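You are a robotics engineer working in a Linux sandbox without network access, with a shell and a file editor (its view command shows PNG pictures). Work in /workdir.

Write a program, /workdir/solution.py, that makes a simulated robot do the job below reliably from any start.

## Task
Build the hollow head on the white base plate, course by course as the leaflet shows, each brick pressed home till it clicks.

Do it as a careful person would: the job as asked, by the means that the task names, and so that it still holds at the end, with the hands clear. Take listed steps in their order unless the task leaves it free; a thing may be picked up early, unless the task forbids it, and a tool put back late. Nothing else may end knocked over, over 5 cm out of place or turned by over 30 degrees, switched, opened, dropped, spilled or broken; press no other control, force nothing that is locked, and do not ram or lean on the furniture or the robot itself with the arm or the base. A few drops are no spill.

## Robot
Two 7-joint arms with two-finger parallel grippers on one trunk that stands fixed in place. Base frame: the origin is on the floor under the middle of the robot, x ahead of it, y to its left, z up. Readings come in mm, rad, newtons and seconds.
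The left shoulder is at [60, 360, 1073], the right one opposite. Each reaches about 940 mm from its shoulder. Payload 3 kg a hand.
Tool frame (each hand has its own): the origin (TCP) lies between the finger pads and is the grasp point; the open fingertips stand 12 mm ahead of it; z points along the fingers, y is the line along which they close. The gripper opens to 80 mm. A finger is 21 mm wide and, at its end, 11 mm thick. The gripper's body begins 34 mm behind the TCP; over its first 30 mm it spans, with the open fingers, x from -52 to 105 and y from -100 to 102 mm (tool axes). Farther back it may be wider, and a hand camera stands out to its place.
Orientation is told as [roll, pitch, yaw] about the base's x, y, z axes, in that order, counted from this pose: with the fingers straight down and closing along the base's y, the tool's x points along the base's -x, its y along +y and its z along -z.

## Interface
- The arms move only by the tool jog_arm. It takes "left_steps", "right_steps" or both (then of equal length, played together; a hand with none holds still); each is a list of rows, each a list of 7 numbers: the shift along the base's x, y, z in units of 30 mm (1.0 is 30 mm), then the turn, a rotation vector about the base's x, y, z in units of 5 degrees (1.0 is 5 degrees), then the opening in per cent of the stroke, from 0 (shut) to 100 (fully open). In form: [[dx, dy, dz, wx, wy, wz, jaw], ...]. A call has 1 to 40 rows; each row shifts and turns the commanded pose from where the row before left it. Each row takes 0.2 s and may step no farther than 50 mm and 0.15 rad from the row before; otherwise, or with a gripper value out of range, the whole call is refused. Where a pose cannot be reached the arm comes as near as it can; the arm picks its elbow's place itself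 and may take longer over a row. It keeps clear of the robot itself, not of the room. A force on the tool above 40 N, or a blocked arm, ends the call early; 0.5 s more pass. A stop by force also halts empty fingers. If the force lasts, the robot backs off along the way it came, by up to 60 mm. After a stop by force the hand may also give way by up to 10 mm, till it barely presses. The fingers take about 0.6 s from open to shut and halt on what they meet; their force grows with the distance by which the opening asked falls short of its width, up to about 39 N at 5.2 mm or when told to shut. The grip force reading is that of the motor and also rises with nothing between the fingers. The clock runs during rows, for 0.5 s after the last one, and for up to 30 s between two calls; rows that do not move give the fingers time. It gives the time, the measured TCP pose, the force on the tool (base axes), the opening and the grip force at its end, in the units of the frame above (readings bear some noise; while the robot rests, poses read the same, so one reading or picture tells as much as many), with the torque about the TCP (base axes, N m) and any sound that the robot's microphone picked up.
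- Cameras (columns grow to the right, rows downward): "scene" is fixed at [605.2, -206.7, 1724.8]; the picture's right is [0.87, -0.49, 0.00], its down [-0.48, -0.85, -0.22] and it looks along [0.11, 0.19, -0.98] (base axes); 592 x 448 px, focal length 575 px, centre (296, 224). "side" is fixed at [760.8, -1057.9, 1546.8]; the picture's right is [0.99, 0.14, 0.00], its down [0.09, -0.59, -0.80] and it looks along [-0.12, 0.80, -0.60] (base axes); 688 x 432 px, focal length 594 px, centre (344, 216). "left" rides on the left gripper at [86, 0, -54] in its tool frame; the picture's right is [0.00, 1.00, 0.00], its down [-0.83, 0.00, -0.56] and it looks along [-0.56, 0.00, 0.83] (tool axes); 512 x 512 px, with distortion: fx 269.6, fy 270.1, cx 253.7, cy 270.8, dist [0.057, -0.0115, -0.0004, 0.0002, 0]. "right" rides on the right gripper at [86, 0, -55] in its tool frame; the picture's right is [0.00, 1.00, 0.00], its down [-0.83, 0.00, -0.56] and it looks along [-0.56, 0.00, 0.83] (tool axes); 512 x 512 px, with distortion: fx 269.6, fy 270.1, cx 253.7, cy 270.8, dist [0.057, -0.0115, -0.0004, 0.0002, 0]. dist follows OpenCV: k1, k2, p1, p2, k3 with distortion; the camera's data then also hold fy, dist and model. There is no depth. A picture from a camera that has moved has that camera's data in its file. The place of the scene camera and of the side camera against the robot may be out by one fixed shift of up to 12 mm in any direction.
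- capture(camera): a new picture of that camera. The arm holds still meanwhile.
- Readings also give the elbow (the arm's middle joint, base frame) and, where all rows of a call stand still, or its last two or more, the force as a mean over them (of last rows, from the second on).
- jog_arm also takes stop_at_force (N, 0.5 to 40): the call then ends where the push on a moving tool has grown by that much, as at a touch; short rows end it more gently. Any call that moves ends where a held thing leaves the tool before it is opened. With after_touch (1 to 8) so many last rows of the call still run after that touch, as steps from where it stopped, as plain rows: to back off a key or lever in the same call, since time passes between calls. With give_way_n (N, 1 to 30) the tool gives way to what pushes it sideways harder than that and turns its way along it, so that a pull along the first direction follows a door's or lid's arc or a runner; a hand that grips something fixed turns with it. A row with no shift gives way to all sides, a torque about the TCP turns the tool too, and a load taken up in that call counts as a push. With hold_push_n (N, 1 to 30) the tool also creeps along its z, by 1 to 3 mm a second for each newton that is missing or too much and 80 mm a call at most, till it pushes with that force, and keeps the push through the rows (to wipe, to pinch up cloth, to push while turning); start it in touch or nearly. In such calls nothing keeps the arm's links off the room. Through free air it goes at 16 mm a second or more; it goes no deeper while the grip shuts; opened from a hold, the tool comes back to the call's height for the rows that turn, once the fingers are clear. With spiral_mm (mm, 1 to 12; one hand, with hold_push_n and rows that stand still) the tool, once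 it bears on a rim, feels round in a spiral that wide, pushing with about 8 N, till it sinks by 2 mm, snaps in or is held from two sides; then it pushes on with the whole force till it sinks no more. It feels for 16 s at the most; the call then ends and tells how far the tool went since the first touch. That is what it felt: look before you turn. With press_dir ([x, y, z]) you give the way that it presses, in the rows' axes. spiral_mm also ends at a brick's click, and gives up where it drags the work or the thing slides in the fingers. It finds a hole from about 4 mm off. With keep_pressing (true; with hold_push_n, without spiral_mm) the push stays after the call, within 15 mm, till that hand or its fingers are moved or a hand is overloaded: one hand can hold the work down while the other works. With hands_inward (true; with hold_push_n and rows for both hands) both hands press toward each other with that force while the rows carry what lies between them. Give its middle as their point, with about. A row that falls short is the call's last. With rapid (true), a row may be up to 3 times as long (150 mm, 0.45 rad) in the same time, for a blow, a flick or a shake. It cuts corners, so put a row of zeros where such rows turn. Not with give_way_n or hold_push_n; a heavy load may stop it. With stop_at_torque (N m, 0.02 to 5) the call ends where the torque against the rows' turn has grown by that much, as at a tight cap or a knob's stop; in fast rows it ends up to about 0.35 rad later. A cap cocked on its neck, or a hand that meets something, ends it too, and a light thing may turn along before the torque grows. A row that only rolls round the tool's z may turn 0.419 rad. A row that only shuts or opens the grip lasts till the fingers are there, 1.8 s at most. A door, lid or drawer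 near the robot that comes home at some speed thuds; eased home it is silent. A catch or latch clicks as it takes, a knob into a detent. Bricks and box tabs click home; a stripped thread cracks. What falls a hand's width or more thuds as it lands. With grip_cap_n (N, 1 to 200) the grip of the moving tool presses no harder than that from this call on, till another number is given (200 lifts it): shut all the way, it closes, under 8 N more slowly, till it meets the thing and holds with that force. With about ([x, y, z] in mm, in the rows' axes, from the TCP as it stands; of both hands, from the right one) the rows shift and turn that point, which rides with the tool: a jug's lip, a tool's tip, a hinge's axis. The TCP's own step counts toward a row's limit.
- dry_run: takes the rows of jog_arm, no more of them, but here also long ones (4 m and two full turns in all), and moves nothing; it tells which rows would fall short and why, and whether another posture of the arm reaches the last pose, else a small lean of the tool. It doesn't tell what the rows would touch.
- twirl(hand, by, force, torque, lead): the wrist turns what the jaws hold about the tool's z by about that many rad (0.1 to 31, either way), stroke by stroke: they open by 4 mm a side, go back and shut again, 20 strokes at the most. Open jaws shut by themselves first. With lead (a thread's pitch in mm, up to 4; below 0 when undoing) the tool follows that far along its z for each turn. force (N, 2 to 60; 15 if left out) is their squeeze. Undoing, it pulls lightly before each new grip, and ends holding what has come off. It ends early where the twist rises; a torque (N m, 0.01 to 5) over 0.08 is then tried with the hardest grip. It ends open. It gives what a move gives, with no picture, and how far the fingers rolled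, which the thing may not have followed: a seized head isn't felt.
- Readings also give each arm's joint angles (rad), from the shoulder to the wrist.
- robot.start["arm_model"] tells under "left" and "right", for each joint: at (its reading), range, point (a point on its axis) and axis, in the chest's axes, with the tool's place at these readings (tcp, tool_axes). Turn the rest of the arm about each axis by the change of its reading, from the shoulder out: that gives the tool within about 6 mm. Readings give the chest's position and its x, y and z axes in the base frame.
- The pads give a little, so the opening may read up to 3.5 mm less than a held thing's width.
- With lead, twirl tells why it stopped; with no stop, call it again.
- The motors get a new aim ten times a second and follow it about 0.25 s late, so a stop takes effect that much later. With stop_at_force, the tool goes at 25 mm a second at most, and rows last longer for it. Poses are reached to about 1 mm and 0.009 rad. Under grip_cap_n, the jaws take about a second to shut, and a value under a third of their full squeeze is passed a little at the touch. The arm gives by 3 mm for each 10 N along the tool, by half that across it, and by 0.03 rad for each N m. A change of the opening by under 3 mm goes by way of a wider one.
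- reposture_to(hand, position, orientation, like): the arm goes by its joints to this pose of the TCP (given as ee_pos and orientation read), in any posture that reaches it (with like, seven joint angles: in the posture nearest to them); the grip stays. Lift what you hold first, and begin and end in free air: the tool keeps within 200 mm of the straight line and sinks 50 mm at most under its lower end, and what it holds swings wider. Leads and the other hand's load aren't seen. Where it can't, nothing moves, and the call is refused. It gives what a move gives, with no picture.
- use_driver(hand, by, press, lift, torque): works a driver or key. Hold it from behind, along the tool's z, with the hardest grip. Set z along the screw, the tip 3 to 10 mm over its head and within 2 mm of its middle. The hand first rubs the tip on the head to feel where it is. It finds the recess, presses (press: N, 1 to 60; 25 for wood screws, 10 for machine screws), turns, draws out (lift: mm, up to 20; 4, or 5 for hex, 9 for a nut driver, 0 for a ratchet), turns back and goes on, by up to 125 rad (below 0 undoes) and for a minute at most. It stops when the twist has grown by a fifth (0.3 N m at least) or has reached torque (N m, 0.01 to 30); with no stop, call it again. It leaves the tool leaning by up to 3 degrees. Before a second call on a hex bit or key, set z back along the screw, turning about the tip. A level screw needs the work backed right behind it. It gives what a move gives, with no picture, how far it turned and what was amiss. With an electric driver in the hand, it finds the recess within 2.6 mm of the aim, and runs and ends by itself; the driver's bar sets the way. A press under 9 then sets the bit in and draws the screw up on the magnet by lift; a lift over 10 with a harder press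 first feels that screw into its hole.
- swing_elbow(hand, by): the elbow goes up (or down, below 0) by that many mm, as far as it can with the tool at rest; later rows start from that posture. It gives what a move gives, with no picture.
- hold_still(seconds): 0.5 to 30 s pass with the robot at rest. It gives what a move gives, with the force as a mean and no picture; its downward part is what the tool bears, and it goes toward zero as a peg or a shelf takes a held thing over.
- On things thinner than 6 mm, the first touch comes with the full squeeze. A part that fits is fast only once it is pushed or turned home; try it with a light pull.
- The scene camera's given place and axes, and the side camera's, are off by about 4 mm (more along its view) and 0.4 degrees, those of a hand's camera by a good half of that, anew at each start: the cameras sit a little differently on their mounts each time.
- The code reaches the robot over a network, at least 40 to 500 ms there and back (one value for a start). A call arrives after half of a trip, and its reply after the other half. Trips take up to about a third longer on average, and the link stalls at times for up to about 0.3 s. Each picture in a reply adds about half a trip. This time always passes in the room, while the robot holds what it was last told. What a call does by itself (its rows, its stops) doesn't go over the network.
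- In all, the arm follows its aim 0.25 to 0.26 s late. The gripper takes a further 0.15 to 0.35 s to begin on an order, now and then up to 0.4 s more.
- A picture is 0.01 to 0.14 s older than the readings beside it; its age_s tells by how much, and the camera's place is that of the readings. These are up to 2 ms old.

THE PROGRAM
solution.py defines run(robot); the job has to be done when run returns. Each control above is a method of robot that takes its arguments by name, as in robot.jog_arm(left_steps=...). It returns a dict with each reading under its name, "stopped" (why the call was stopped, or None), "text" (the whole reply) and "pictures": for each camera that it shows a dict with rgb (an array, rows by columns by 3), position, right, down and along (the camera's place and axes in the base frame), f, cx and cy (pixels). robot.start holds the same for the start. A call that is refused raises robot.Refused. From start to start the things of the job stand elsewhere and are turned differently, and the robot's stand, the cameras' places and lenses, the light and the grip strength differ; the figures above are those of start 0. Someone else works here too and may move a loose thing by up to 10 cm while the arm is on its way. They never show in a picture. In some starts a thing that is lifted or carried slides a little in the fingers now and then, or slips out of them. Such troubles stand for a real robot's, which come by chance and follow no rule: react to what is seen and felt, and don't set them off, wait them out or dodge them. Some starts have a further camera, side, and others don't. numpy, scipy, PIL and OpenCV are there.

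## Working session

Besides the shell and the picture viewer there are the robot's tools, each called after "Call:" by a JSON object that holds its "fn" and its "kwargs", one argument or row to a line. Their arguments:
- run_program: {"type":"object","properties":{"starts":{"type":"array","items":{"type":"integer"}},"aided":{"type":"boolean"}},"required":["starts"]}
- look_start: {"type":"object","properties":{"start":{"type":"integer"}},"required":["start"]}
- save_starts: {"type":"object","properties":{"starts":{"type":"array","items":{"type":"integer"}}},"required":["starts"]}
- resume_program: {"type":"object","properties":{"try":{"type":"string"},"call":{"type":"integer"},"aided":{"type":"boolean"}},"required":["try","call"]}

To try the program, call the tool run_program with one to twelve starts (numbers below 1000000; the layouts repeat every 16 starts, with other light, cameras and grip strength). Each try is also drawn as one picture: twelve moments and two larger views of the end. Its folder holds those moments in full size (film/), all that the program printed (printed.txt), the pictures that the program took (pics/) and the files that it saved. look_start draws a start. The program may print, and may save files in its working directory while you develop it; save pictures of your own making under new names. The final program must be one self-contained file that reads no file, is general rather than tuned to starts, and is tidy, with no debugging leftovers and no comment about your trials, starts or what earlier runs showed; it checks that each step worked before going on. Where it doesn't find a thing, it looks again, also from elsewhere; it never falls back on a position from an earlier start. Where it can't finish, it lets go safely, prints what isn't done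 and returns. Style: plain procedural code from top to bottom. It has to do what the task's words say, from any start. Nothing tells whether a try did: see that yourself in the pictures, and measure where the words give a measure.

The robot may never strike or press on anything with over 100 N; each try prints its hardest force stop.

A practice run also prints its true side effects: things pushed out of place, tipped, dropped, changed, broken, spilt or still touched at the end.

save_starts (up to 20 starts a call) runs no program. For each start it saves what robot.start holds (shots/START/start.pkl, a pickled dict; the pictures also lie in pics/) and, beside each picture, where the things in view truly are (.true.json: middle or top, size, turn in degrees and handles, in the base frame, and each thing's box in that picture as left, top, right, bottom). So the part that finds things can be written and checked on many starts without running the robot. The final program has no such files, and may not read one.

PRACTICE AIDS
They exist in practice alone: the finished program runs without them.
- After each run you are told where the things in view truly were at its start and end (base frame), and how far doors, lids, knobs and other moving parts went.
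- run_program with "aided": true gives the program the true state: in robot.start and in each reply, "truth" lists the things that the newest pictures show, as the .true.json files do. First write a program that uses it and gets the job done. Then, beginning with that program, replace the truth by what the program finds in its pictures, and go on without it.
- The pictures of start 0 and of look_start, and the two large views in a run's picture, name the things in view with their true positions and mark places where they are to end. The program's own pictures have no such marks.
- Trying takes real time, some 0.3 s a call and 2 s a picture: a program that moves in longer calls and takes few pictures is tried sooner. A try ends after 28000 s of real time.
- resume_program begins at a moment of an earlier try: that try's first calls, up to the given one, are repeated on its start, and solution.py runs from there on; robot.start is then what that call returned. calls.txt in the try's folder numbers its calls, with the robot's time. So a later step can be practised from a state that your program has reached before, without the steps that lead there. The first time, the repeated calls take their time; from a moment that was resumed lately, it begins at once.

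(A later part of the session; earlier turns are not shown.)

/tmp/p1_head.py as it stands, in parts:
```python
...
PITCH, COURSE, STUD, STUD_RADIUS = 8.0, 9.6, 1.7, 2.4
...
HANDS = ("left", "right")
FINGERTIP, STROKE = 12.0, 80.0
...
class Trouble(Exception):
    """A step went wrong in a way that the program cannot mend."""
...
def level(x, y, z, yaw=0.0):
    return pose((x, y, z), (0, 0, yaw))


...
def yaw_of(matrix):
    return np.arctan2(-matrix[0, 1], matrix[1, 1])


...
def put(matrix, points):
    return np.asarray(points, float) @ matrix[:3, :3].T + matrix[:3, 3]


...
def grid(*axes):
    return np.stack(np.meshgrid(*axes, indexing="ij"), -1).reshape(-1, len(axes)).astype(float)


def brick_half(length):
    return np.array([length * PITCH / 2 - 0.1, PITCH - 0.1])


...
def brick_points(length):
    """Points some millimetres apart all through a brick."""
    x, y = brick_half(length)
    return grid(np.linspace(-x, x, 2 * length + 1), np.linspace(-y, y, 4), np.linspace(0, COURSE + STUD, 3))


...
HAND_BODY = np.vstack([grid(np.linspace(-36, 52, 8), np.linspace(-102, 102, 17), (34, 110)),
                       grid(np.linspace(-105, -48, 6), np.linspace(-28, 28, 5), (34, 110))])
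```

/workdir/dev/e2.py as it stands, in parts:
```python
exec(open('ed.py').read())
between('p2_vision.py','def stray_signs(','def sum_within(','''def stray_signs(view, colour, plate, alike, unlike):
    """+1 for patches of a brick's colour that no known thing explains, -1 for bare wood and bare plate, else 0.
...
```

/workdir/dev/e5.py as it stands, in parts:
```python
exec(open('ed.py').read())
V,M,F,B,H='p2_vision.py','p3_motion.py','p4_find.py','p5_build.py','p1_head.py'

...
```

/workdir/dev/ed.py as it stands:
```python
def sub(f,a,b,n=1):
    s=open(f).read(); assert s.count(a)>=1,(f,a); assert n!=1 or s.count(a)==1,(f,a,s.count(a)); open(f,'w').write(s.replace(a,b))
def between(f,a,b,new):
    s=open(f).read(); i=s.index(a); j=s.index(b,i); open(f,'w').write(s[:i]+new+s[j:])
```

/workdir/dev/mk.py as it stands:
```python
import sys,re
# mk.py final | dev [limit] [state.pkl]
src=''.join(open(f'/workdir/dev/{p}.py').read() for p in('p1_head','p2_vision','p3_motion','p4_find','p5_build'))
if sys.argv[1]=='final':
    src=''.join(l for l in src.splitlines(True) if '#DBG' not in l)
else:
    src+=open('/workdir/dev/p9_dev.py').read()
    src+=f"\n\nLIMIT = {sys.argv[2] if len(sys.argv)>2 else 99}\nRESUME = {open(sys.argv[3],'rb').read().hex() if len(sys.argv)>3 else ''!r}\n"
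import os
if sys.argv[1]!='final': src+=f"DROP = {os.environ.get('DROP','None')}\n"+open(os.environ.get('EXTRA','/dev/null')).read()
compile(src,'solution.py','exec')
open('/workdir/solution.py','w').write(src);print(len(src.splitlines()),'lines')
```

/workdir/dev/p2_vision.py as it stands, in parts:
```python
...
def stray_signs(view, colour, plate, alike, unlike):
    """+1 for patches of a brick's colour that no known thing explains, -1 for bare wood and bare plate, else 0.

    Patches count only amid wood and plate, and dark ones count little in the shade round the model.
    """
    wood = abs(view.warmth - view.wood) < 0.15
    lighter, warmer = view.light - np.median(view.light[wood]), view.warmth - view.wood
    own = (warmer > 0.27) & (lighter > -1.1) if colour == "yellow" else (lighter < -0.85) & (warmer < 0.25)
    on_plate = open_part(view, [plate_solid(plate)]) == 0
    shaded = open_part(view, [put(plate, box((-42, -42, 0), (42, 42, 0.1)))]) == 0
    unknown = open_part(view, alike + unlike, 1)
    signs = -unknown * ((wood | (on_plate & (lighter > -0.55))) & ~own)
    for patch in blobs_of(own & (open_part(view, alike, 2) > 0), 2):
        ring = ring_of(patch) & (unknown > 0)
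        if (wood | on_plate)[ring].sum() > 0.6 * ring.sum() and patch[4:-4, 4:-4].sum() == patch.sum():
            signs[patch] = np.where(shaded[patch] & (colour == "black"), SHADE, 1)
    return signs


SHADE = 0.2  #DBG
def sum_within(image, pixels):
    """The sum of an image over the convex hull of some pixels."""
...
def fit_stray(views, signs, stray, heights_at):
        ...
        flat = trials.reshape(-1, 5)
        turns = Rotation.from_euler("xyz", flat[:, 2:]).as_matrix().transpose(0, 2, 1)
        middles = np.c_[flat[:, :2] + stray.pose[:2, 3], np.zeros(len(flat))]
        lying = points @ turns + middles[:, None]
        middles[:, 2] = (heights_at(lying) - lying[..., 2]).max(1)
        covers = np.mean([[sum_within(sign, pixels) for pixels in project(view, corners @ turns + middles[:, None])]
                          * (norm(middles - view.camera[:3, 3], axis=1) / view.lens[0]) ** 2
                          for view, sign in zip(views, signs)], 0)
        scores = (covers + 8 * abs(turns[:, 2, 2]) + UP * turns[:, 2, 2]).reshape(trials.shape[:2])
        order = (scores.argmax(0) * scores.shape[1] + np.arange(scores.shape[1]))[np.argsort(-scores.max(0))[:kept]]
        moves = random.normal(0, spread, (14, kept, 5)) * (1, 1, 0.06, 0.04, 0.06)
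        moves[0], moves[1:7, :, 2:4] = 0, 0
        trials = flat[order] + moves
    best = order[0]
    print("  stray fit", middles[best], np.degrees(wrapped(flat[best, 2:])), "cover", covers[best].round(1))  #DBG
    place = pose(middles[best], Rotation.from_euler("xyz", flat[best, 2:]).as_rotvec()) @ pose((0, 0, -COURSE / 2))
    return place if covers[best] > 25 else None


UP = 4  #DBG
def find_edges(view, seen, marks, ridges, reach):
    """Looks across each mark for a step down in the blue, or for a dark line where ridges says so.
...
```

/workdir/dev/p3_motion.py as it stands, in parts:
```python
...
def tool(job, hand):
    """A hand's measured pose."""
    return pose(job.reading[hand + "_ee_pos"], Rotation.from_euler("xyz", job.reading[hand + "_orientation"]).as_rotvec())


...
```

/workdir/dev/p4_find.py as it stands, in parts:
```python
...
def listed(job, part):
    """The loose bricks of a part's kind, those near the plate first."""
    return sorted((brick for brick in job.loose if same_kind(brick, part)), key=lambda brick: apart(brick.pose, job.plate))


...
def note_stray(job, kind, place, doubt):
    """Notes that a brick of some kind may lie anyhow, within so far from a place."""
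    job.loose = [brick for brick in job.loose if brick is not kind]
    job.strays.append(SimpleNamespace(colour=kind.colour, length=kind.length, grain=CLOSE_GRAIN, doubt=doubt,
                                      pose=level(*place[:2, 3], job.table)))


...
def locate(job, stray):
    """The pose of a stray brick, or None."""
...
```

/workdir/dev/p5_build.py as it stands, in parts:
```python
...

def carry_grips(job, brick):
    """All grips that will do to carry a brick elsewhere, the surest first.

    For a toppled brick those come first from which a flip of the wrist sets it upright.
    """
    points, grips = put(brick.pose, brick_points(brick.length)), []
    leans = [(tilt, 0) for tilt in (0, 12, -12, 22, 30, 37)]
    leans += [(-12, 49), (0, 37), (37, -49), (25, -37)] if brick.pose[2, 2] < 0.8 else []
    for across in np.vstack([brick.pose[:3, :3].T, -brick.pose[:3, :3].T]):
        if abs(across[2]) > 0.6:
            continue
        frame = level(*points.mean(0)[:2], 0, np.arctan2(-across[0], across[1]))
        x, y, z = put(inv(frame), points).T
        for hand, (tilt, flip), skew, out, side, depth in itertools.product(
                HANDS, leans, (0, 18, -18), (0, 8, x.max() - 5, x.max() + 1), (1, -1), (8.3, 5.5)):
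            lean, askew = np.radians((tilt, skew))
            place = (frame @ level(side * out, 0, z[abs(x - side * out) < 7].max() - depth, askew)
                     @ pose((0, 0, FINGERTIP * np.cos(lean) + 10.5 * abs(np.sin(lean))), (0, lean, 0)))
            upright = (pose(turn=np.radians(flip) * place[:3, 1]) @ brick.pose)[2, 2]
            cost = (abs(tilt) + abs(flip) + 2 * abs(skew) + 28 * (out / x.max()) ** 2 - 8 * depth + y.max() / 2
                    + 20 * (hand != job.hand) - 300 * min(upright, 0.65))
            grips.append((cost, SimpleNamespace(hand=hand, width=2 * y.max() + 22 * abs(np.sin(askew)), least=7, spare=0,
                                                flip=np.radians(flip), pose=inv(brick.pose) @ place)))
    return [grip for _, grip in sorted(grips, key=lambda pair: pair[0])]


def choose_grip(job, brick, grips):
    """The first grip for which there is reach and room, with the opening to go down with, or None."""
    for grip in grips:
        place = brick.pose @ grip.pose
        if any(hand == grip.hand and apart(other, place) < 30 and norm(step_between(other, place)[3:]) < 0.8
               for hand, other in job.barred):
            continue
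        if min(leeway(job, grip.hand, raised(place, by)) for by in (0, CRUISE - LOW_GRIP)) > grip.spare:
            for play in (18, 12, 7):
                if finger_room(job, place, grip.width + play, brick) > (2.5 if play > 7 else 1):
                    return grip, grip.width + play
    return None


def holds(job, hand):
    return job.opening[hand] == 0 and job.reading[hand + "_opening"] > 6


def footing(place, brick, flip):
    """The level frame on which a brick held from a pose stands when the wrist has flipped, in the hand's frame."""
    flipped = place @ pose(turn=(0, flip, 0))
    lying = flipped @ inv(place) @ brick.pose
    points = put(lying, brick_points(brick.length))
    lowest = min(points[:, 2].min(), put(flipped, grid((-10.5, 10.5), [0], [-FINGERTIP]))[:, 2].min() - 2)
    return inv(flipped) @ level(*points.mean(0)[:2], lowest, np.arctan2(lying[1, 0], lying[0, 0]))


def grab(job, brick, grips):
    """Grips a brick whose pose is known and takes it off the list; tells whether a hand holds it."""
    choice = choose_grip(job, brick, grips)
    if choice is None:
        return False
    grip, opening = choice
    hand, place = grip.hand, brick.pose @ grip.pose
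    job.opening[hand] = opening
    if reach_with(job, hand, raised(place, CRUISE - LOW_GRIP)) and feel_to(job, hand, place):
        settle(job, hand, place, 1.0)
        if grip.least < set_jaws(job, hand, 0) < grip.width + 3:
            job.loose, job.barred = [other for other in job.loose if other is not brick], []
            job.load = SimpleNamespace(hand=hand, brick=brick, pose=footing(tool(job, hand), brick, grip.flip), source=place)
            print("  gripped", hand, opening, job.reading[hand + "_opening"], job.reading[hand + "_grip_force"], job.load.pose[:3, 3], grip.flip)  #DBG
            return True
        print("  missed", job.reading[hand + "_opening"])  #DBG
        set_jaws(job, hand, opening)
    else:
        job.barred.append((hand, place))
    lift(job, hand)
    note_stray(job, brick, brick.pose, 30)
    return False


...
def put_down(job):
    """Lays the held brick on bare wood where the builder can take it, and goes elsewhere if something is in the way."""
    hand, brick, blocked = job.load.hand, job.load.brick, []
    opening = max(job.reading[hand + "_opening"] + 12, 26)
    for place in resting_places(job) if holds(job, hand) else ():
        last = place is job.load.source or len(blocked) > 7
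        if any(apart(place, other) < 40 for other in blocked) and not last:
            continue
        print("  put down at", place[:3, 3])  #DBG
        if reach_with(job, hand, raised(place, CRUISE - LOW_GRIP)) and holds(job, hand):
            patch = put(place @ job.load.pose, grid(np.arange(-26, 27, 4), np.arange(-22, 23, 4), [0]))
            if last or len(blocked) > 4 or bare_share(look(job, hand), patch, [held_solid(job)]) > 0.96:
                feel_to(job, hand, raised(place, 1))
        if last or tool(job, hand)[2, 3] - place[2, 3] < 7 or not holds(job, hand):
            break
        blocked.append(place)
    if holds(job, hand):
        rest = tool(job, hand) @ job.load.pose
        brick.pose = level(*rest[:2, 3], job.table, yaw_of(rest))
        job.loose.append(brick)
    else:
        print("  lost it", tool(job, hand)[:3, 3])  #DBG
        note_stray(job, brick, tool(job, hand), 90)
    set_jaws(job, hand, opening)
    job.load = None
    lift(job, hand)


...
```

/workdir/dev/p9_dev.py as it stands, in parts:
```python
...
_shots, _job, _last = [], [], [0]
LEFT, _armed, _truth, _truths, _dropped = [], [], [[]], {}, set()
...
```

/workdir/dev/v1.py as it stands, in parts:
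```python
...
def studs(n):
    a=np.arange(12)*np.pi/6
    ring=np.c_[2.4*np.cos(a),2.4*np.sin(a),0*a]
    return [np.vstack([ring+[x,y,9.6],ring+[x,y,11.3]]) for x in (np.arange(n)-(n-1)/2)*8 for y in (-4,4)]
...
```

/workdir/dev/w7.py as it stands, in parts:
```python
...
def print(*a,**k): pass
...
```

```bash
cd /workdir/dev; mkdir -p old/r31pre; cp p*.py old/r31pre/
cat > e1.py <<'E'
exec(open('ed.py').read())
sub('p2_vision.py','SHADE = 0.2  #DBG\n','')
sub('p2_vision.py','UP = 4  #DBG\n','')
sub('p2_vision.py','SHADE, 1)','0.2, 1)')
sub('p2_vision.py','+ UP * turns','+ 4 * turns')
sub('p2_vision.py','covers[best] > 25','covers[best] > 18')
between('p5_build.py','def carry_grips','def choose_grip','''def uprightness(place, length):
    """1 where a brick let go in this pose would fall on its underside, 0 on a side, -1 on its studs."""
    up = place[2, :3] / (*brick_half(length), COURSE / 2)
    return up[2] / norm(up)


def carry_grips(job, brick):
    """All grips that will do to carry a brick elsewhere, the surest first.

    For a toppled brick those come first from which a flip of the wrist rolls it toward upright.
    """
    points, grips = put(brick.pose, brick_points(brick.length)), []
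    leans = [(tilt, 0) for tilt in (0, 12, -12, 22, 30, 37)]
    if brick.pose[2, 2] < -0.8:
        leans += [(-25, 75), (37, -75)]
    elif brick.pose[2, 2] < 0.8:
        leans += [(-12, 49), (0, 37), (37, -49), (25, -37)]
    for across in np.vstack([brick.pose[:3, :3].T, -brick.pose[:3, :3].T]):
        if abs(across[2]) > 0.6:
            continue
        frame = level(*points.mean(0)[:2], 0, np.arctan2(-across[0], across[1]))
        x, y, z = put(inv(frame), points).T
        for hand, (tilt, flip), skew, out, side, depth in itertools.product(
                HANDS, leans, (0, 18, -18), (0, 8, x.max() - 5, x.max() + 1), (1, -1), (8.3, 5.5)):
            lean, askew = np.radians((tilt, skew))
            place = (frame @ level(side * out, 0, z[abs(x - side * out) < 7].max() - depth, askew)
                     @ pose((0, 0, FINGERTIP * np.cos(lean) + 10.5 * abs(np.sin(lean))), (0, lean, 0)))
            upright = uprightness(pose(turn=np.radians(flip) * place[:3, 1]) @ brick.pose, brick.length)
            cost = (abs(tilt) + abs(flip) + 2 * abs(skew) + 28 * (out / x.max()) ** 2 - 8 * depth + y.max() / 2
                    + 20 * (hand != job.hand) - 300 * min(upright, 0.8))
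            grips.append((cost, SimpleNamespace(hand=hand, width=2 * y.max() + 22 * abs(np.sin(askew)), least=7, spare=0,
                                                flip=np.radians(flip), pose=inv(brick.pose) @ place)))
    return [grip for _, grip in sorted(grips, key=lambda pair: pair[0])]


''')
sub('p5_build.py','''    lowest = min(points[:, 2].min(), put(flipped, grid((-10.5, 10.5), [0], [-FINGERTIP]))[:, 2].min() - 2)
''','''    outermost = np.vstack([grid((-10.5, 10.5), [0], [-FINGERTIP]), HAND_BODY])
    lowest = min(points[:, 2].min(), put(flipped, outermost)[:, 2].min() - 2)
''')
sub('p5_build.py','''            job.load = SimpleNamespace(hand=hand, brick=brick, pose=footing(tool(job, hand), brick, grip.flip), source=place)
''','''            job.load = SimpleNamespace(hand=hand, brick=brick, source=place, flip=grip.flip,
                                       pose=footing(tool(job, hand), brick, grip.flip))
''')
sub('p5_build.py','''    if holds(job, hand):
        rest = tool(job, hand) @ job.load.pose
        brick.pose = level(*rest[:2, 3], job.table, yaw_of(rest))
        job.loose.append(brick)
    else:
        print("  lost it", tool(job, hand)[:3, 3])  #DBG
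        note_stray(job, brick, tool(job, hand), 90)
''','''    rest = tool(job, hand) @ job.load.pose
    if not holds(job, hand):
        print("  lost it", tool(job, hand)[:3, 3])  #DBG
        note_stray(job, brick, rest, 90)
    elif job.load.flip:
        note_stray(job, brick, rest, 40)
    else:
        brick.pose = level(*rest[:2, 3], job.table, yaw_of(rest))
        job.loose.append(brick)
''')
E
python3 e1.py
python3 - <<'E'
import pickle
st,s,ns,T=pickle.load(open('/workdir/runs/030_start103/stray453.pkl','rb'))
print(T)
E
```

```text
[{'name': 'black two-by-six brick', 'centre': [506.0, 234.0, 746.0], 'size': [48.0, 16.0, 11.0], 'yaw': 151.0, 'tilt': 180, 'foot_top_z': [740.0, 751.0]}, {'name': 'black two-by-four brick', 'centre': [591.0, 213.0, 746.0], 'size': [32.0, 16.0, 11.0], 'yaw': -32.0, 'tilt': 0, 'foot_top_z': [740.0, 751.0]}]
```

```bash
cd /workdir/dev; cat > x_flip.py <<'E'
MIRROR = pose((0, 0, COURSE)) @ pose(turn=(np.pi, 0, 0))


def build(job, part):
    kinds = [("yellow", 2), ("black", 6), ("yellow", 3), ("black", 2), ("yellow", 4), ("black", 4)]
    first = _random.randrange(2) * 3
    for colour, length in kinds[first:first + 3]:
        bricks = listed(job, SimpleNamespace(colour=colour, length=length))
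        if not bricks:
            continue
        note_stray(job, bricks[0], bricks[0].pose, 25)
        want, expected = -1, None
        for count in range(7):
            _last[0] = job.robot.n
            if not job.strays:
                break
            stray = job.strays.pop()
            P = locate(job, stray)
            if P is None:
                print("==S not located", colour, length)
                break
            T = min((t for t in _truth[0] if "brick" in t["name"]), key=lambda t: norm(t["centre"] - P[:3, 3]))
            raw = P[2, 2]
            if abs(P[2, 2]) > 0.8:
                P = P if (P[2, 2] > 0) == (T["tilt"] < 90) else P @ MIRROR
            elif expected is not None:
                agree = P[:3, 2] @ expected[:3, 2]
                print("   side agree", agree)
                P = P if agree > 0 else P @ MIRROR
            print("==S state", job.robot.n, colour, length, "want", want, "raw", raw.round(2), "true tilt", T["tilt"], "err", norm(T["centre"] - put(P, (0, 0, 5.6))).round(1))
            pickle.dump(P, open(f"true{job.robot.n}.pkl", "wb"))
            if P[2, 2] < -0.8:
                want = 1
            if want == 1 and P[2, 2] > 0.8:
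                job.loose.append(SimpleNamespace(colour=colour, length=length, pose=P, grain=0.5))
                break
            stray.pose = P if want == 1 else P @ MIRROR
            if grab(job, stray, carry_grips(job, stray)):
                hand = job.load.hand
                rel = inv(tool(job, hand)) @ P
                put_down(job)
                expected = tool(job, hand) @ rel
            else:
                print("==S no grab")
        job.strays.clear()
    raise Trouble("limit")
E
EXTRA=x_flip.py python3 mk.py dev
```

```text
1713 lines
```

Call:
{"fn": "run_program", "kwargs": {
  "starts": [100,101,103,106],
  "aided": true
}}

```text
start 100: the program ran to its end; ended at 238 s after 152 calls; force stops 0; side effects: none; picture: runs/031_start100/film.png
truly, at the start (base frame, mm): white base plate middle [512.0, 103.0, 742.0], turned 30.0 degrees; black two-by-four brick middle [670.0, -91.0, 746.0], turned -62.0 degrees; yellow two-by-four brick middle [489.0, 255.0, 746.0], turned -35.0 degrees; black two-by-four brick middle [641.0, -157.0, 746.0], turned 3.0 degrees; black two-by-four brick middle [744.0, -102.0, 746.0], turned -171.0 degrees; black two-by-six brick middle [570.0, 269.0, 746.0], turned 164.0 degrees; black two-by-six brick middle [524.0, -34.0, 746.0], turned -30.0 degrees; black two-by-six brick middle [538.0, 386.0, 746.0], turned 117.0 degrees; black two-by-six brick middle [597.0, -59.0, 746.0], turned 147.0 degrees; black two-by-four brick middle [696.0, 15.0, 746.0], turned 121.0 degrees; black two-by-four brick middle [542.0, 211.0, 746.0], turned -75.0 degrees; black two-by-four brick middle [405.0, 310.0, 746.0], turned 43.0 degrees; yellow two-by-two brick middle [423.0, 136.0, 746.0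], turned -19.0 degrees; black two-by-two brick middle [341.0, 193.0, 746.0], turned -32.0 degrees; yellow two-by-two brick middle [660.0, 88.0, 746.0], turned 138.0 degrees; black two-by-four brick middle [403.0, 201.0, 746.0], turned -49.0 degrees
truly, at the end (base frame, mm): white base plate middle [512.0, 103.0, 742.0], turned 30.0 degrees; black two-by-four brick middle [670.0, -91.0, 746.0], turned -62.0 degrees; yellow two-by-four brick middle [489.0, 255.0, 746.0], turned -35.0 degrees; black two-by-four brick middle [641.0, -157.0, 746.0], turned 3.0 degrees; black two-by-four brick middle [744.0, -102.0, 746.0], turned -171.0 degrees; black two-by-six brick middle [570.0, 269.0, 746.0], turned 164.0 degrees; black two-by-six brick middle [524.0, -34.0, 746.0], turned -30.0 degrees; black two-by-six brick middle [538.0, 386.0, 746.0], turned 117.0 degrees; black two-by-six brick middle [597.0, -59.0, 746.0], turned 147.0 degrees; black two-by-four brick middle [696.0, 15.0, 746.0], turned 121.0 degrees; black two-by-four brick middle [542.0, 211.0, 746.0], turned -75.0 degrees; black two-by-four brick middle [405.0, 310.0, 746.0], turned 43.0 degrees; yellow two-by-two brick middle [423.0, 136.0, 746.0], turned -19.0 degrees; black two-by-two brick middle [337.0, 271.0, 746.0], turned -10.0 degrees; yellow two-by-two brick middle [660.0, 88.0, 746.0], turned 138.0 degrees; black two-by-four brick middle [403.0, 201.0, 746.0], turned -49.0 degrees
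==S state 50 black 2 want -1 raw 1.0 true tilt 0 err 0.6
==S no grab
==S not located black 2
Stopped: the left arm could not be moved out of the way.
While clearing away: the left arm could not be moved out of the way.
0 of 18 bricks are pressed home.

start 101: the program ran to its end; ended at 888 s after 408 calls; force stops 0; side effects: none; picture: runs/031_start101/film.png
truly, at the start (base frame, mm): white base plate middle [524.0, -45.0, 742.0], turned -48.0 degrees; black two-by-four brick middle [742.0, -257.0, 746.0], turned 51.0 degrees; yellow two-by-four brick middle [420.0, 256.0, 746.0], turned -55.0 degrees; black two-by-four brick middle [663.0, -230.0, 746.0], turned -158.0 degrees; black two-by-four brick middle [816.0, -109.0, 746.0], turned -113.0 degrees; black two-by-six brick middle [553.0, 118.0, 746.0], turned 109.0 degrees; black two-by-six brick middle [690.0, -138.0, 746.0], turned -22.0 degrees; black two-by-six brick middle [511.0, 194.0, 746.0], turned -54.0 degrees; black two-by-six brick middle [589.0, -154.0, 746.0], turned 23.0 degrees; black two-by-four brick middle [766.0, -45.0, 746.0], turned -139.0 degrees; black two-by-four brick middle [577.0, 47.0, 746.0], turned -4.0 degrees; black two-by-four brick middle [469.0, 128.0, 746.0], turned -62.0 degrees; yellow two-by-two brick middle [436.0, 81.0, 746.0], turned 148.0 degrees; black two-by-two brick middle [390.0, 103.0, 746.0], turned -158.0 degrees; yellow two-by-two brick middle [640.0, -171.0, 746.0], turned -23.0 degrees; black two-by-four brick middle [363.0, 56.0, 746.0], turned -132.0 degrees
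truly, at the end (base frame, mm): white base plate middle [524.0, -45.0, 742.0], turned -48.0 degrees; black two-by-four brick middle [742.0, -257.0, 746.0], turned 51.0 degrees; yellow two-by-four brick middle [420.0, 256.0, 746.0], turned -55.0 degrees; black two-by-four brick middle [663.0, -230.0, 746.0], turned -158.0 degrees; black two-by-four brick middle [816.0, -109.0, 746.0], turned -113.0 degrees; black two-by-six brick middle [553.0, 118.0, 746.0], turned 109.0 degrees; black two-by-six brick middle [690.0, -138.0, 746.0], turned -22.0 degrees; black two-by-six brick middle [512.0, 195.0, 746.0], turned -54.0 degrees; black two-by-six brick middle [638.0, 36.0, 746.0], turned 39.0 degrees; black two-by-four brick middle [766.0, -45.0, 746.0], turned -139.0 degrees; black two-by-four brick middle [577.0, 47.0, 746.0], turned -4.0 degrees; black two-by-four brick middle [469.0, 128.0, 746.0], turned -62.0 degrees; yellow two-by-two brick middle [425.0, 3.0, 746.0], turned 120.0 degrees; black two-by-two brick middle [390.0, 103.0, 746.0], turned -158.0 degrees; yellow two-by-two brick middle [640.0, -171.0, 746.0], turned -23.0 degrees; black two-by-four brick middle [363.0, 56.0, 746.0], turned -132.0 degrees
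==S state 52 yellow 2 want -1 raw 1.0 true tilt 0 err 1.3
==S state 91 yellow 2 want -1 raw 0.98 true tilt 180 err 0.9
==S state 129 yellow 2 want 1 raw 0.98 true tilt 180 err 0.4
==S state 166 yellow 2 want 1 raw 0.98 true tilt 180 err 0.7
==S state 203 yellow 2 want 1 raw 0.07 true tilt 90 err 1.1
==S state 234 yellow 2 want 1 raw 1.0 true tilt 0 err 1.0
==S state 255 black 6 want -1 raw 1.0 true tilt 0 err 0.5
==S state 283 black 6 want -1 raw 1.0 true tilt 180 err 0.6
==S state 320 black 6 want 1 raw 0.15 true tilt 82 err 1.7
==S state 357 black 6 want 1 raw 1.0 true tilt 0 err 0.5
==S state 377 yellow 3 want -1 raw 1.0 true tilt 0 err 61.5
==S not located yellow 3
Stopped: limit.
0 of 18 bricks are pressed home.

start 103: the program ran to its end; ended at 941 s after 512 calls; force stops 0; side effects: none; picture: runs/031_start103/film.png
truly, at the start (base frame, mm): white base plate middle [552.0, 0.0, 742.0], turned 139.0 degrees; black two-by-four brick middle [686.0, -207.0, 746.0], turned 136.0 degrees; yellow two-by-four brick middle [462.0, 208.0, 746.0], turned 55.0 degrees; black two-by-four brick middle [738.0, -192.0, 746.0], turned -117.0 degrees; black two-by-four brick middle [620.0, -80.0, 746.0], turned 55.0 degrees; black two-by-six brick middle [556.0, 173.0, 746.0], turned -7.0 degrees; black two-by-six brick middle [690.0, 33.0, 746.0], turned -45.0 degrees; black two-by-six brick middle [514.0, 278.0, 746.0], turned 166.0 degrees; black two-by-six brick middle [513.0, -91.0, 746.0], turned 85.0 degrees; black two-by-four brick middle [706.0, -134.0, 746.0], turned 132.0 degrees; black two-by-four brick middle [452.0, 116.0, 746.0], turned -127.0 degrees; black two-by-four brick middle [591.0, 213.0, 746.0], turned -32.0 degrees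; yellow two-by-two brick middle [510.0, 102.0, 746.0], turned -66.0 degrees; black two-by-two brick middle [308.0, 159.0, 746.0], turned -70.0 degrees; yellow two-by-two brick middle [708.0, -70.0, 746.0], turned -121.0 degrees; black two-by-four brick middle [380.0, 218.0, 746.0], turned -33.0 degrees
truly, at the end (base frame, mm): white base plate middle [552.0, 0.0, 742.0], turned 139.0 degrees; black two-by-four brick middle [686.0, -207.0, 746.0], turned 136.0 degrees; yellow two-by-four brick middle [460.0, 203.0, 746.0], turned 57.0 degrees; black two-by-four brick middle [738.0, -192.0, 746.0], turned -117.0 degrees; black two-by-four brick middle [626.0, -148.0, 746.0], turned 98.0 degrees; black two-by-six brick middle [556.0, 173.0, 746.0], turned -7.0 degrees; black two-by-six brick middle [690.0, 33.0, 746.0], turned -45.0 degrees; black two-by-six brick middle [514.0, 278.0, 746.0], turned 166.0 degrees; black two-by-six brick middle [513.0, -91.0, 746.0], turned 85.0 degrees; black two-by-four brick middle [707.0, -135.0, 746.0], turned 132.0 degrees; black two-by-four brick middle [452.0, 116.0, 746.0], turned -127.0 degrees; black two-by-four brick middle [591.0, 213.0, 746.0], turned -32.0 degrees; yellow two-by-two brick middle [510.0, 102.0, 746.0], turned -66.0 degrees; black two-by-two brick middle [365.0, 71.0, 746.0], turned 23.0 degrees; yellow two-by-two brick middle [708.0, -70.0, 746.0], turned -121.0 degrees; black two-by-four brick middle [380.0, 218.0, 746.0], turned -34.0 degrees
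==S state 52 black 2 want -1 raw 1.0 true tilt 0 err 1.0
==S state 91 black 2 want -1 raw 0.99 true tilt 180 err 1.5
==S state 129 black 2 want 1 raw 1.0 true tilt 0 err 0.4
==S state 149 yellow 4 want -1 raw 1.0 true tilt 0 err 0.9
==S state 181 yellow 4 want -1 raw 0.99 true tilt 0 err 0.8
==S state 220 yellow 4 want -1 raw 0.99 true tilt 180 err 0.3
==S state 260 yellow 4 want 1 raw 0.09 true tilt 90 err 1.0
==S state 290 yellow 4 want 1 raw 1.0 true tilt 0 err 0.9
==S state 311 black 4 want -1 raw 1.0 true tilt 0 err 0.1
==S state 339 black 4 want -1 raw 1.0 true tilt 0 err 1.1
==S state 377 black 4 want -1 raw 0.0 true tilt 90 err 1.0
==S state 412 black 4 want -1 raw 1.0 true tilt 180 err 0.6
==S state 443 black 4 want 1 raw 0.99 true tilt 180 err 0.9
==S state 481 black 4 want 1 raw 0.01 true tilt 90 err 0.8
==S state 510 black 4 want 1 raw 1.0 true tilt 0 err 0.4
Stopped: limit.
0 of 18 bricks are pressed home.

start 106: the program crashed; ended at 155 s after 91 calls; force stops 0; side effects: none; picture: runs/031_start106/film.png
truly, at the start (base frame, mm): white base plate middle [591.0, -85.0, 742.0], turned -66.0 degrees; black two-by-four brick middle [785.0, -89.0, 746.0], turned 100.0 degrees; yellow two-by-four brick middle [347.0, 102.0, 746.0], turned -78.0 degrees; black two-by-four brick middle [693.0, -262.0, 746.0], turned -144.0 degrees; black two-by-four brick middle [734.0, -220.0, 746.0], turned -38.0 degrees; black two-by-six brick middle [559.0, 118.0, 746.0], turned -33.0 degrees; black two-by-six brick middle [690.0, -173.0, 746.0], turned -48.0 degrees; black two-by-six brick middle [512.0, 185.0, 746.0], turned 51.0 degrees; black two-by-six brick middle [649.0, -234.0, 746.0], turned 28.0 degrees; black two-by-four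 brick middle [772.0, -13.0, 746.0], turned 109.0 degrees; black two-by-four brick middle [494.0, 2.0, 746.0], turned 148.0 degrees; black two-by-four brick middle [514.0, 61.0, 746.0], turned -18.0 degrees; yellow two-by-two brick middle [421.0, 4.0, 746.0], turned 13.0 degrees; black two-by-two brick middle [438.0, 195.0, 746.0], turned -135.0 degrees; yellow two-by-two brick middle [727.0, -144.0, 746.0], turned -127.0 degrees; black two-by-four brick middle [463.0, 129.0, 746.0], turned -32.0 degrees
truly, at the end (base frame, mm): 
==S state 50 yellow 2 want -1 raw 1.0 true tilt 0 err 1.0
Traceback (most recent call last):
  File "solution.py", line 1549, in run
    build(job, part)
    ~~~~~^^^^^^^^^^^
  File "solution.py", line 1689, in build
    T = min((t for t in _truth[0] if "brick" in t["name"]), key=lambda t: norm(t["centre"] - P[:3, 3]))
ValueError: min() iterable argument is empty
```

```bash
cd /workdir/dev; grep -vE "^   plate|settled|picture|adjust" ../runs/031_start100/dbg.txt | cut -c1-330 | sed -n 8,60p
```

```text
chest position: [-0.0, -0.2, 1073.0]
chest axes: [[1.0, 0.0, -0.0001], [0.0, 1.0, 0.0002], [0.0001, -0.0002, 1.0]]
   leaflet score 1.8519549369812012
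leaflet [798.54 227.74 740.14] -44.2 {'scene': array([-1.52, -6.21,  0.  ]), 'side': array([ -4.52, -15.21,   0.  ])}
== part 0 yellow 4 call 30 t 55.2 loose 18 19:48:47
  stray 50 black 2 [342.93 192.25] views 10 truth [([341.0, 193.0, 746.0], 16.0, -32.0, 0)]
  stray fit [341.53 193.06 745.48] [ 0.01 -4.01 56.89] cover 266.1
==S state 50 black 2 want -1 raw 1.0 true tilt 0 err 0.6
  missed 0.0
==S no grab
   ! reach out of reach, approached as far as the arm can: row 2 (row 2: joint 5, 6 at its end (1 is at the shoulder); short by 3.0 mm and 0.07 rad)
   short [ 38.56 -24.03   3.84   0.05  -0.41  -1.38]
   unfold [-0.087, 0.52, 0.363, 2.283, -2.848, -0.574, 0.806] [344.6 189.4 816.3]
   ! reach out of reach, approached as far as the arm can: row 2 (row 2: joint 5, 6 at its end (1 is at the shoulder); short by 11.0 mm and 0.035 rad)
   short [278.16  65.58 269.3    0.36   0.18   1.92]
   ! reach out of reach, approached as far as the arm can: row 1 (row 1: joint 5, 6 at its end (1 is at the shoulder); short by 2.0 mm and 0.07 rad)
   short [ 11.76 -28.63 -20.56   0.1   -0.34  -1.54]
   ! reach out of reach, approached as far as the arm can: row 7 (row 7: joint 6, 7 at its end (1 is at the shoulder); short by 6.0 mm and 0.14 rad)
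   short [24.64 24.76  1.44  0.    0.01  0.81]
   unfold [1.237, 0.534, -0.862, 2.351, -2.332, -0.567, 2.077] [366.7 168.6 818.7]
   ! reach out of reach, approached as far as the arm can: row 1 (row 1: joint 6, 7 at its end (1 is at the shoulder); short by 31.0 mm and 0.052 rad)
   short [278.96  87.28 289.3    0.01   0.02   0.62]
   ! reach out of reach, approached as far as the arm can: row 1 (row 1: joint 6, 7 at its end (1 is at the shoulder); short by 3.0 mm and 0.07 rad)
   short [18.74 18.56 -1.56  0.01  0.03  0.73]
   ! reach out of reach, approached as far as the arm can: row 1 (row 1: joint 6, 7 at its end (1 is at the shoulder); short by 4.0 mm and 0.07 rad)
   short [-69.22  -8.94  -0.36   0.     0.03   1.2 ]
   unfold [1.281, 0.539, -0.942, 2.396, -2.236, -0.569, 2.093] [367.8 175.8 820.5]
   ! reach out of reach, approached as far as the arm can: row 1 (row 1: joint 6, 7 at its end (1 is at the shoulder); short by 30.0 mm and 0.035 rad)
   short [277.66  81.48 287.6    0.02   0.04   0.48]
   ! reach out of reach, approached as far as the arm can: row 1 (row 1: joint 6, 7 at its end (1 is at the shoulder); short by 4.0 mm and 0.07 rad)
   short [-69.12 -12.14  -3.76   0.     0.05   1.13]
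   ! reach out of reach, approached as far as the arm can: row 1 (row 1: joint 6, 7 at its end (1 is at the shoulder); short by 3.0 mm and 0.07 rad)
   short [-48.1  -31.38  -1.16  -0.01   0.07   1.6 ]
   unfold [1.363, 0.552, -1.051, 2.464, -2.093, -0.571, 2.063] [365.8 180.1 821.3]
   ! reach out of reach, approached as far as the arm can: row 1 (row 1: joint 6, 7 at its end (1 is at the shoulder); short by 34.0 mm and 0.035 rad)
   short [282.86  79.18 289.2    0.03   0.06   0.36]
   ! reach out of reach, approached as far as the arm can: row 1 (row 1: joint 6, 7 at its end (1 is at the shoulder); short by 4.0 mm and 0.105 rad)
   short [-48.6  -32.38  -2.36  -0.02   0.08   1.57]
   ! reach out of reach, approached as far as the arm can: row 15 (row 15: joint 6, 7 at its end (1 is at the shoulder); short by 3.0 mm and 0.07 rad)
   short [4.65 0.03 0.54 0.01 0.01 0.2 ]
   unfold [1.26, 0.529, -0.908, 2.388, -2.297, -0.565, 2.087] [362.7 177.8 819.6]
   ! reach out of reach, approached as far as the arm can: row 1 (row 1: joint 6, 7 at its end (1 is at the shoulder); short by 31.0 mm and 0.035 rad)
   short [282.86  78.38 289.6    0.01   0.02   0.55]
   ! reach out of reach, approached as far as the arm can: row 1 (row 1: joint 6, 7 at its end (1 is at the shoulder); short by 2.0 mm and 0.052 rad)
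   short [ 0.35 -3.87 -1.86  0.01  0.02  0.15]
   ! reach out of reach, approached as far as the arm can: row 1 (row 1: joint 6, 7 at its end (1 is at the shoulder); short by 1.0 mm and 0.07 rad)
   short [ 1.4  23.83  0.54  0.    0.03  1.15]
   unfold [1.279, 0.531, -0.962, 2.426, -2.213, -0.559, 2.093] [365.6 184.5 819.6]
   ! reach out of reach, approached as far as the arm can: row 1 (row 1: joint 6, 7 at its end (1 is at the shoulder); short by 35.0 mm and 0.035 rad)
   short [282.76  74.98 290.4    0.01   0.04   0.43]
   ! reach out of reach, approached as far as the arm can: row 1 (row 1: joint 6, 7 at its end (1 is at the shoulder); short by 2.0 mm and 0.07 rad)
   short [-0.3  19.93 -0.66  0.    0.05  1.08]
   ! reach out of reach, approached as far as the arm can: row 1 (row 1: joint 6, 7 at its end (1 is at the shoulder); short by 2.0 mm and 0.07 rad)
```

```bash
cd /workdir/dev; for s in 101 103 106; do echo == $s; awk '/== part 0/,0' ../runs/031_start$s/dbg.txt | grep -vE "^   plate|settled|picture|adjust|elbow" | cut -c1-200 | sed -E 's/ +/ /g; s/truth .*//' ; done | tail -120
```

```text
 stray fit [420.91 255.14 745.95] [ 6.06 -0.99 -122.2 ] cover 650.0
==S state 181 yellow 4 want -1 raw 0.99 true tilt 0 err 0.8
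 gripped right 50.01895801305125 30.7 26.5 [ 7.95 0.17 -22.63] 1.3089969389957472
 put down at [429.31 254.84 760.64]
 put down at [465.99 195.73 760.64]
 put down at [332.9 170.19 760.64]
 put down at [323.42 130.51 760.64]
 put down at [489.96 231.69 760.64]
 put down at [372.68 139.03 760.64]
 stray 220 yellow 4 [367.6 128.16] views 10 
 stray fit [377.03 149.88 746.96] [ -9.17 -3.27 -24.94] cover 619.1
==S state 220 yellow 4 want -1 raw 0.99 true tilt 180 err 0.3
 gripped right 39.52862420602162 30.9 26.8 [ 3.83 0.77 -26. ] 1.3089969389957472
 put down at [329.14 161.6 759.83]
 put down at [437.92 246.66 759.83]
 put down at [467.77 205.9 759.83]
 detour 0 0 100
 put down at [372.13 135. 759.83]
 short [ 2.93 -3.7 0.03 0. -0. 0. ]
 put down at [498.79 235.67 759.83]
 detour 70 0 0
 short [-0.91 5.17 -0.67 0. -0. -0. ]
 put down at [413.91 210.65 759.83]
 stray 260 yellow 4 [428.36 198.09] views 10 
 stray fit [425.25 201.17 748.86] [84.82 1.8 59.82] cover 521.6
 side agree 0.9801909415637958
==S state 260 yellow 4 want 1 raw 0.09 true tilt 90 err 1.0
 gripped right 39.31130235678222 31.3 27.5 [ 6.42 -0.24 -20.61] 0.6457718232379019
 put down at [457.21 203.67 760.36]
 short [-2.14 -2.43 2.56 -0. -0. -0. ]
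 stray 290 yellow 4 [463.65 199.15] views 10 
 stray fit [459.41 202.73 745.76] [ 5. -0.81 -122.9 ] cover 598.6
==S state 290 yellow 4 want 1 raw 1.0 true tilt 0 err 0.9
 stray 311 black 4 [620.44 -80. ] views 10 
 stray fit [619.95 -79.92 745.17] [ 0.36 -0.92 55.2 ] cover 509.7
==S state 311 black 4 want -1 raw 1.0 true tilt 0 err 0.1
 gripped right 38.97955159547291 30.5 27.0 [-14.02 0.48 -39.49] -1.3089969389957472
 put down at [654.38 -95.63 779.83]
 short [ 4.31 -0.48 1.16 0. -0. -0. ]
 stray 339 black 4 [645.02 -89.22] views 10 
 stray fit [ 680.05 -128.91 744.86] [ 0. 0. -118.26] cover 550.6
==S state 339 black 4 want -1 raw 1.0 true tilt 0 err 1.1
 gripped right 38.79999999999967 30.9 27.2 [ 7.23 -0.29 -22.35] 1.3089969389957472
 put down at [ 619.45 -139.17 760.01]
 put down at [611.4 89.26 760.01]
 put down at [ 644.22 -106.94 760.01]
 put down at [ 659.53 -148.43 760.01]
 put down at [ 559.72 -116.09 760.01]
 put down at [547.1 116.67 760.01]
 short [ 2.84 2.88 -0.54 -0. 0. -0. ]
 stray 377 black 4 [559.05 116.44] views 10 
 stray fit [555.33 119.71 747.96] [ 90. 0. -102.86] cover 449.0
 side agree 0.9567212286227457
==S state 377 black 4 want -1 raw 0.0 true tilt 90 err 1.0
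 gripped right 49.799999999999955 31.2 26.7 [ 5.44 0.94 -19.68] 0.6457718232379019
 put down at [588.47 106.81 759.03]
 stray 412 black 4 [594.98 104.21] views 10 
 stray fit [588.67 107.89 746.32] [-4.86 2.95 73.8 ] cover 550.6
==S state 412 black 4 want -1 raw 1.0 true tilt 180 err 0.6
 detour 70 0 0
 gripped right 50.40564129706877 31.3 26.9 [-13.88 -0.19 -39.78] -1.3089969389957472
 put down at [582.55 107.87 779.96]
 stray 443 black 4 [595.26 103.2 ] views 10 
 stray fit [612.14 111.88 745.92] [ 7.22 0.39 -95.22] cover 525.2
==S state 443 black 4 want 1 raw 0.99 true tilt 180 err 0.9
 gripped right 49.8881260877551 31.4 27.4 [ 6.7 0.39 -22.57] 1.3089969389957472
 put down at [611.07 89.63 759.76]
 put down at [546.61 116.69 759.76]
 put down at [ 607.12 -115.84 759.76]
 put down at [330.91 136.93 759.76]
 put down at [513.03 231.42 759.76]
 put down at [ 630.89 -150.99 759.76]
 stray 481 black 4 [ 643.25 -147.47] views 10 
 stray fit [ 636.68 -152.44 748.17] [89.42 0.56 97.04] cover 457.6
 side agree 0.9807244443809683
==S state 481 black 4 want 1 raw 0.01 true tilt 90 err 0.8
 gripped right 49.95348998138098 31.6 26.9 [ 5.19 0.47 -19.54] 0.6457718232379019
 put down at [ 623.89 -148.76 758.8 ]
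 ! stopped in row 12 (right hand): the force on the tool changed by as much as was asked; the commanded pose now lies on the row's line, as far along as the tool got None
 stray 510 black 4 [ 631.25 -148.03] views 10 
 stray fit [ 625.67 -147.93 745.07] [-1.37 -0.07 97.77] cover 482.3
==S state 510 black 4 want 1 raw 1.0 true tilt 0 err 0.4
Stopped: limit.
right hand out of reach, approached as far as the arm can: row 1
chest position: [0.1, 0.1, 1073.1]
chest axes: [[1.0, 0.0, 0.0], [0.0, 1.0, -0.0002], [0.0, 0.0002, 1.0]]
left 254 [1.74 3.06 4.54] [-0.1 0.08 -0.09]
Not done: step 2, yellow 2 x 4 brick.
Not done: step 2, black 2 x 4 brick.
Not done: step 3, black 2 x 4 brick.
Not done: step 3, black 2 x 4 brick.
Not done: step 4, black 2 x 6 brick.
Not done: step 4, black 2 x 6 brick.
Not done: step 5, black 2 x 6 brick.
Not done: step 5, black 2 x 6 brick.
Not done: step 6, black 2 x 4 brick.
Not done: step 6, black 2 x 4 brick.
Not done: step 6, black 2 x 4 brick.
Not done: step 7, yellow 2 x 2 brick.
Not done: step 7, yellow 2 x 2 brick.
Not done: step 7, black 2 x 2 brick.
Not done: step 8, black 2 x 4 brick.
Not done: step 8, black 2 x 4 brick.
Not done: step 9, yellow 2 x 3 brick.
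Not done: step 9, yellow 2 x 3 brick.
0 of 18 bricks are pressed home.
== 106
== part 0 yellow 4 call 30 t 53.3 loose 18 19:48:48
 stray 50 yellow 2 [ 726.59 -144.65] views 10 
 stray fit [ 727.13 -144.26 746.23] [-4.56 3.03 52.62] cover 333.2
==S state 50 yellow 2 want -1 raw 1.0 true tilt 0 err 1.0
 gripped right 34.44032373997334 14.3 36.6 [ 7.18 -0.43 -22.96] 1.3089969389957472
 put down at [ 730.74 -134.53 760.65]
 put down at [704.58 -37.05 760.65]
 put down at [620.97 42.05 760.65]
 put down at [663.92 -22.32 760.65]
 put down at [562.91 26.72 760.65]
 put down at [ 596.3 -179.24 760.65]
 stray 91 yellow 2 [ 609.5 -178.27] views 10 
 stray fit [ 590.89 -181.33 747.03] [ 7.97 -5.91 91.13] cover 325.0
```

```bash
cd /workdir/dev; sed -n 50,66p ../runs/031_start100/calls.txt | cut -c1-420; awk '/==S state 50/,/short/' ../runs/031_start100/dbg.txt | cut -c1-250; ls ../runs/031_start100
```

```text
50 101.2 s capture
51 114.7 s jog_arm
52 117.7 s jog_arm
53 118.8 s jog_arm
54 119.7 s jog_arm
55 120.8 s jog_arm
56 122.3 s jog_arm
57 124.0 s jog_arm
58 125.2 s jog_arm
59 126.7 s jog_arm
60 127.7 s jog_arm
61 128.6 s jog_arm
62 130.6 s jog_arm
63 130.7 s capture
64 132.8 s jog_arm
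65 132.9 s capture
66 135.4 s jog_arm
==S state 50 black 2 want -1 raw 1.0 true tilt 0 err 0.6
   settled 3 [ 0.36 -0.29  0.06] [-1.27 -1.34 -2.83]
  missed 0.0
==S no grab
   ! reach out of reach, approached as far as the arm can: row 2 (row 2: joint 5, 6 at its end (1 is at the shoulder); short by 3.0 mm and 0.07 rad)
calls.txt
dbg.txt
film
film.png
pics
printed.txt
shots.pkl
solution.py
state0.pkl
stray50.pkl
stray93.pkl
true50.pkl
```

```bash
cd /workdir/dev; awk '/== part 0/,0' ../runs/031_start101/dbg.txt | grep -vE "^   plate|settled|picture|adjust|elbow|Not done|chest" | cut -c1-200 | sed -E 's/ +/ /g; s/truth .*//' | grep -vE "stray [0-9]" | tr '\n' '|' | sed -E 's/\| put down at/ put/g' | tr '|' '\n'
```

```text
== part 0 yellow 4 call 30 t 62.0 loose 18 19:48:49
 unfold [-0.518, -0.805, 0.054, 2.669, 0.044, 1.276, -0.492] [ 338.6 -495.5 1112.4]
 via [-0.239, 0.157, 0.518, 1.784, -0.082, 1.225, 0.059] [ 643.5 -213.4 1113. ]
 now [0.148, 0.134, 0.105, 1.789, -0.014, 1.222, 0.014] [ 642.2 -213.6 1113.1]
 stray fit [436.28 81.94 745.93] [ -4.74 1.01 -31.35] cover 315.4
==S state 52 yellow 2 want -1 raw 1.0 true tilt 0 err 1.3
 gripped right 23.019182683456506 14.8 43.4 [ 7.12 0.09 -22.52] 1.3089969389957472 put [405.65 184.81 760.29] put [357.27 172.22 760.29] put [402.55 34.23 760.29] put [641.9 -10.36 760.29] put [418.6 78.04 760.29]
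 detour 70 0 0 put [511.18 106.29 760.29]
 stray fit [510.56 120.7 747.36] [-10.76 -6.18 5.48] cover 335.5
==S state 91 yellow 2 want -1 raw 0.98 true tilt 180 err 0.9
 gripped right 24.220536862859717 14.8 42.6 [ 6.57 -0.29 -23.83] 1.3089969389957472 put [404.45 185.53 760.69] put [356.04 172.87 760.69] put [414.76 23.65 760.69] put [511.19 95.69 760.69] put [679.12 -20.94 760.69] put [417.51 78.9 760.69]
 stray fit [438.68 58.21 747.05] [-7.72 6.64 47.3 ] cover 326.5
==S state 129 yellow 2 want 1 raw 0.98 true tilt 180 err 0.4
 gripped right 24.23483028101225 15.1 43.5 [ 7.24 0.06 -23.15] 1.3089969389957472 put [405.36 1.99 760.75] put [405.14 185.01 760.75] put [356.75 172.4 760.75] put [418.12 78.29 760.75] put [406.72 144.39 760.75] put [498.96 83.06 760.75]
 ! stopped in row 7 (right hand): the held thing left the tool; the commanded pose is now the measured one None
 lost it [500.2 82.9 793.7]
 stray fit [520.02 82.05 747.46] [ 10.6 7.17 172.62] cover 329.7
==S state 166 yellow 2 want 1 raw 0.98 true tilt 180 err 0.7
 gripped right 35.42477053245568 14.6 42.8 [ 5.98 -0.45 -24.05] 1.3089969389957472 put [401.48 178.34 760.42] put [432.09 -2.14 760.42] put [356.81 174.95 760.42] put [638.93 -12.71 760.42] put [497.9 97.2 760.42] put [474.99 -4.79 760.42]
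 stray fit [460.99 -10.11 748.95] [ 85.81 2.7 -54.12] cover 252.7
 side agree 0.9741235032956393
==S state 203 yellow 2 want 1 raw 0.07 true tilt 90 err 1.1
 gripped right 34.5638567893609 14.9 42.8 [ 5.4 -0.28 -20.44] 0.6457718232379019 put [458.36 -21.55 759.95] put [423.91 4.47 759.95]
 stray fit [424.93 2.73 746.1 ] [ -4.28 -2.72 118.27] cover 322.2
==S state 234 yellow 2 want 1 raw 1.0 true tilt 0 err 1.0
 stray fit [ 589.24 -153.59 745.15] [ 0. 0. 23.85] cover 689.8
==S state 255 black 6 want -1 raw 1.0 true tilt 0 err 0.5
 gripped right 54.79999999999973 46.2 43.2 [-14.29 0.25 -39.19] -1.3089969389957472 put [631.82 -25.17 780.06]
 stray fit [630.76 -23.53 746.38] [-4.58 1.48 74.47] cover 823.3
==S state 283 black 6 want -1 raw 1.0 true tilt 180 err 0.6
 gripped right 66.1077754056044 47.0 42.7 [ 7.07 0.02 -22.91] 1.3089969389957472 put [636.67 -6.23 760.47] put [679.81 -45.66 760.47] put [704.05 -83.79 760.47] put [523.34 32.01 760.47] put [596.64 8.01 760.47] put [463.04 -15.53 760.47]
 stray fit [471.81 -15.59 751.94] [81.37 7.51 90.2 ] cover 252.1
 side agree 0.9315240541124918
==S state 320 black 6 want 1 raw 0.15 true tilt 82 err 1.7
 gripped right 67.65362412159058 47.5 43.0 [ 7.49 -0.08 -24.27] 0.6457718232379019 put [467.34 -17.16 764.22] put [623.4 -4. 764.22] put [647.49 -39.45 764.22] put [395.8 172.2 764.22] put [503.34 6.9 764.22] put [637.87 37.1 764.22]
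 stray fit [637.48 36.09 745.24] [ 0.43 -0.07 38.27] cover 808.9
==S state 357 black 6 want 1 raw 1.0 true tilt 0 err 0.5
 stray fit [470.3 44.7 746.02] [ 1.39 3.29 -125.44] cover 465.0
==S state 377 yellow 3 want -1 raw 1.0 true tilt 0 err 61.5
 gripped right 42.43052599403222 22.2 43.0 [-13.8 -0.46 -40.11] -1.3089969389957472 put [452.83 63.24 780.43]
 stray fit [425.86 80.65 752.5 ] [-180. 0. -47.7] cover -158.1
==S not located yellow 3
Stopped: limit.
right hand out of reach, approached as far as the arm can: row 1
left 211 [0.89 1.54 2.3 ] [ 0.04 -0.13 0.06]
0 of 18 bricks are pressed home.
```

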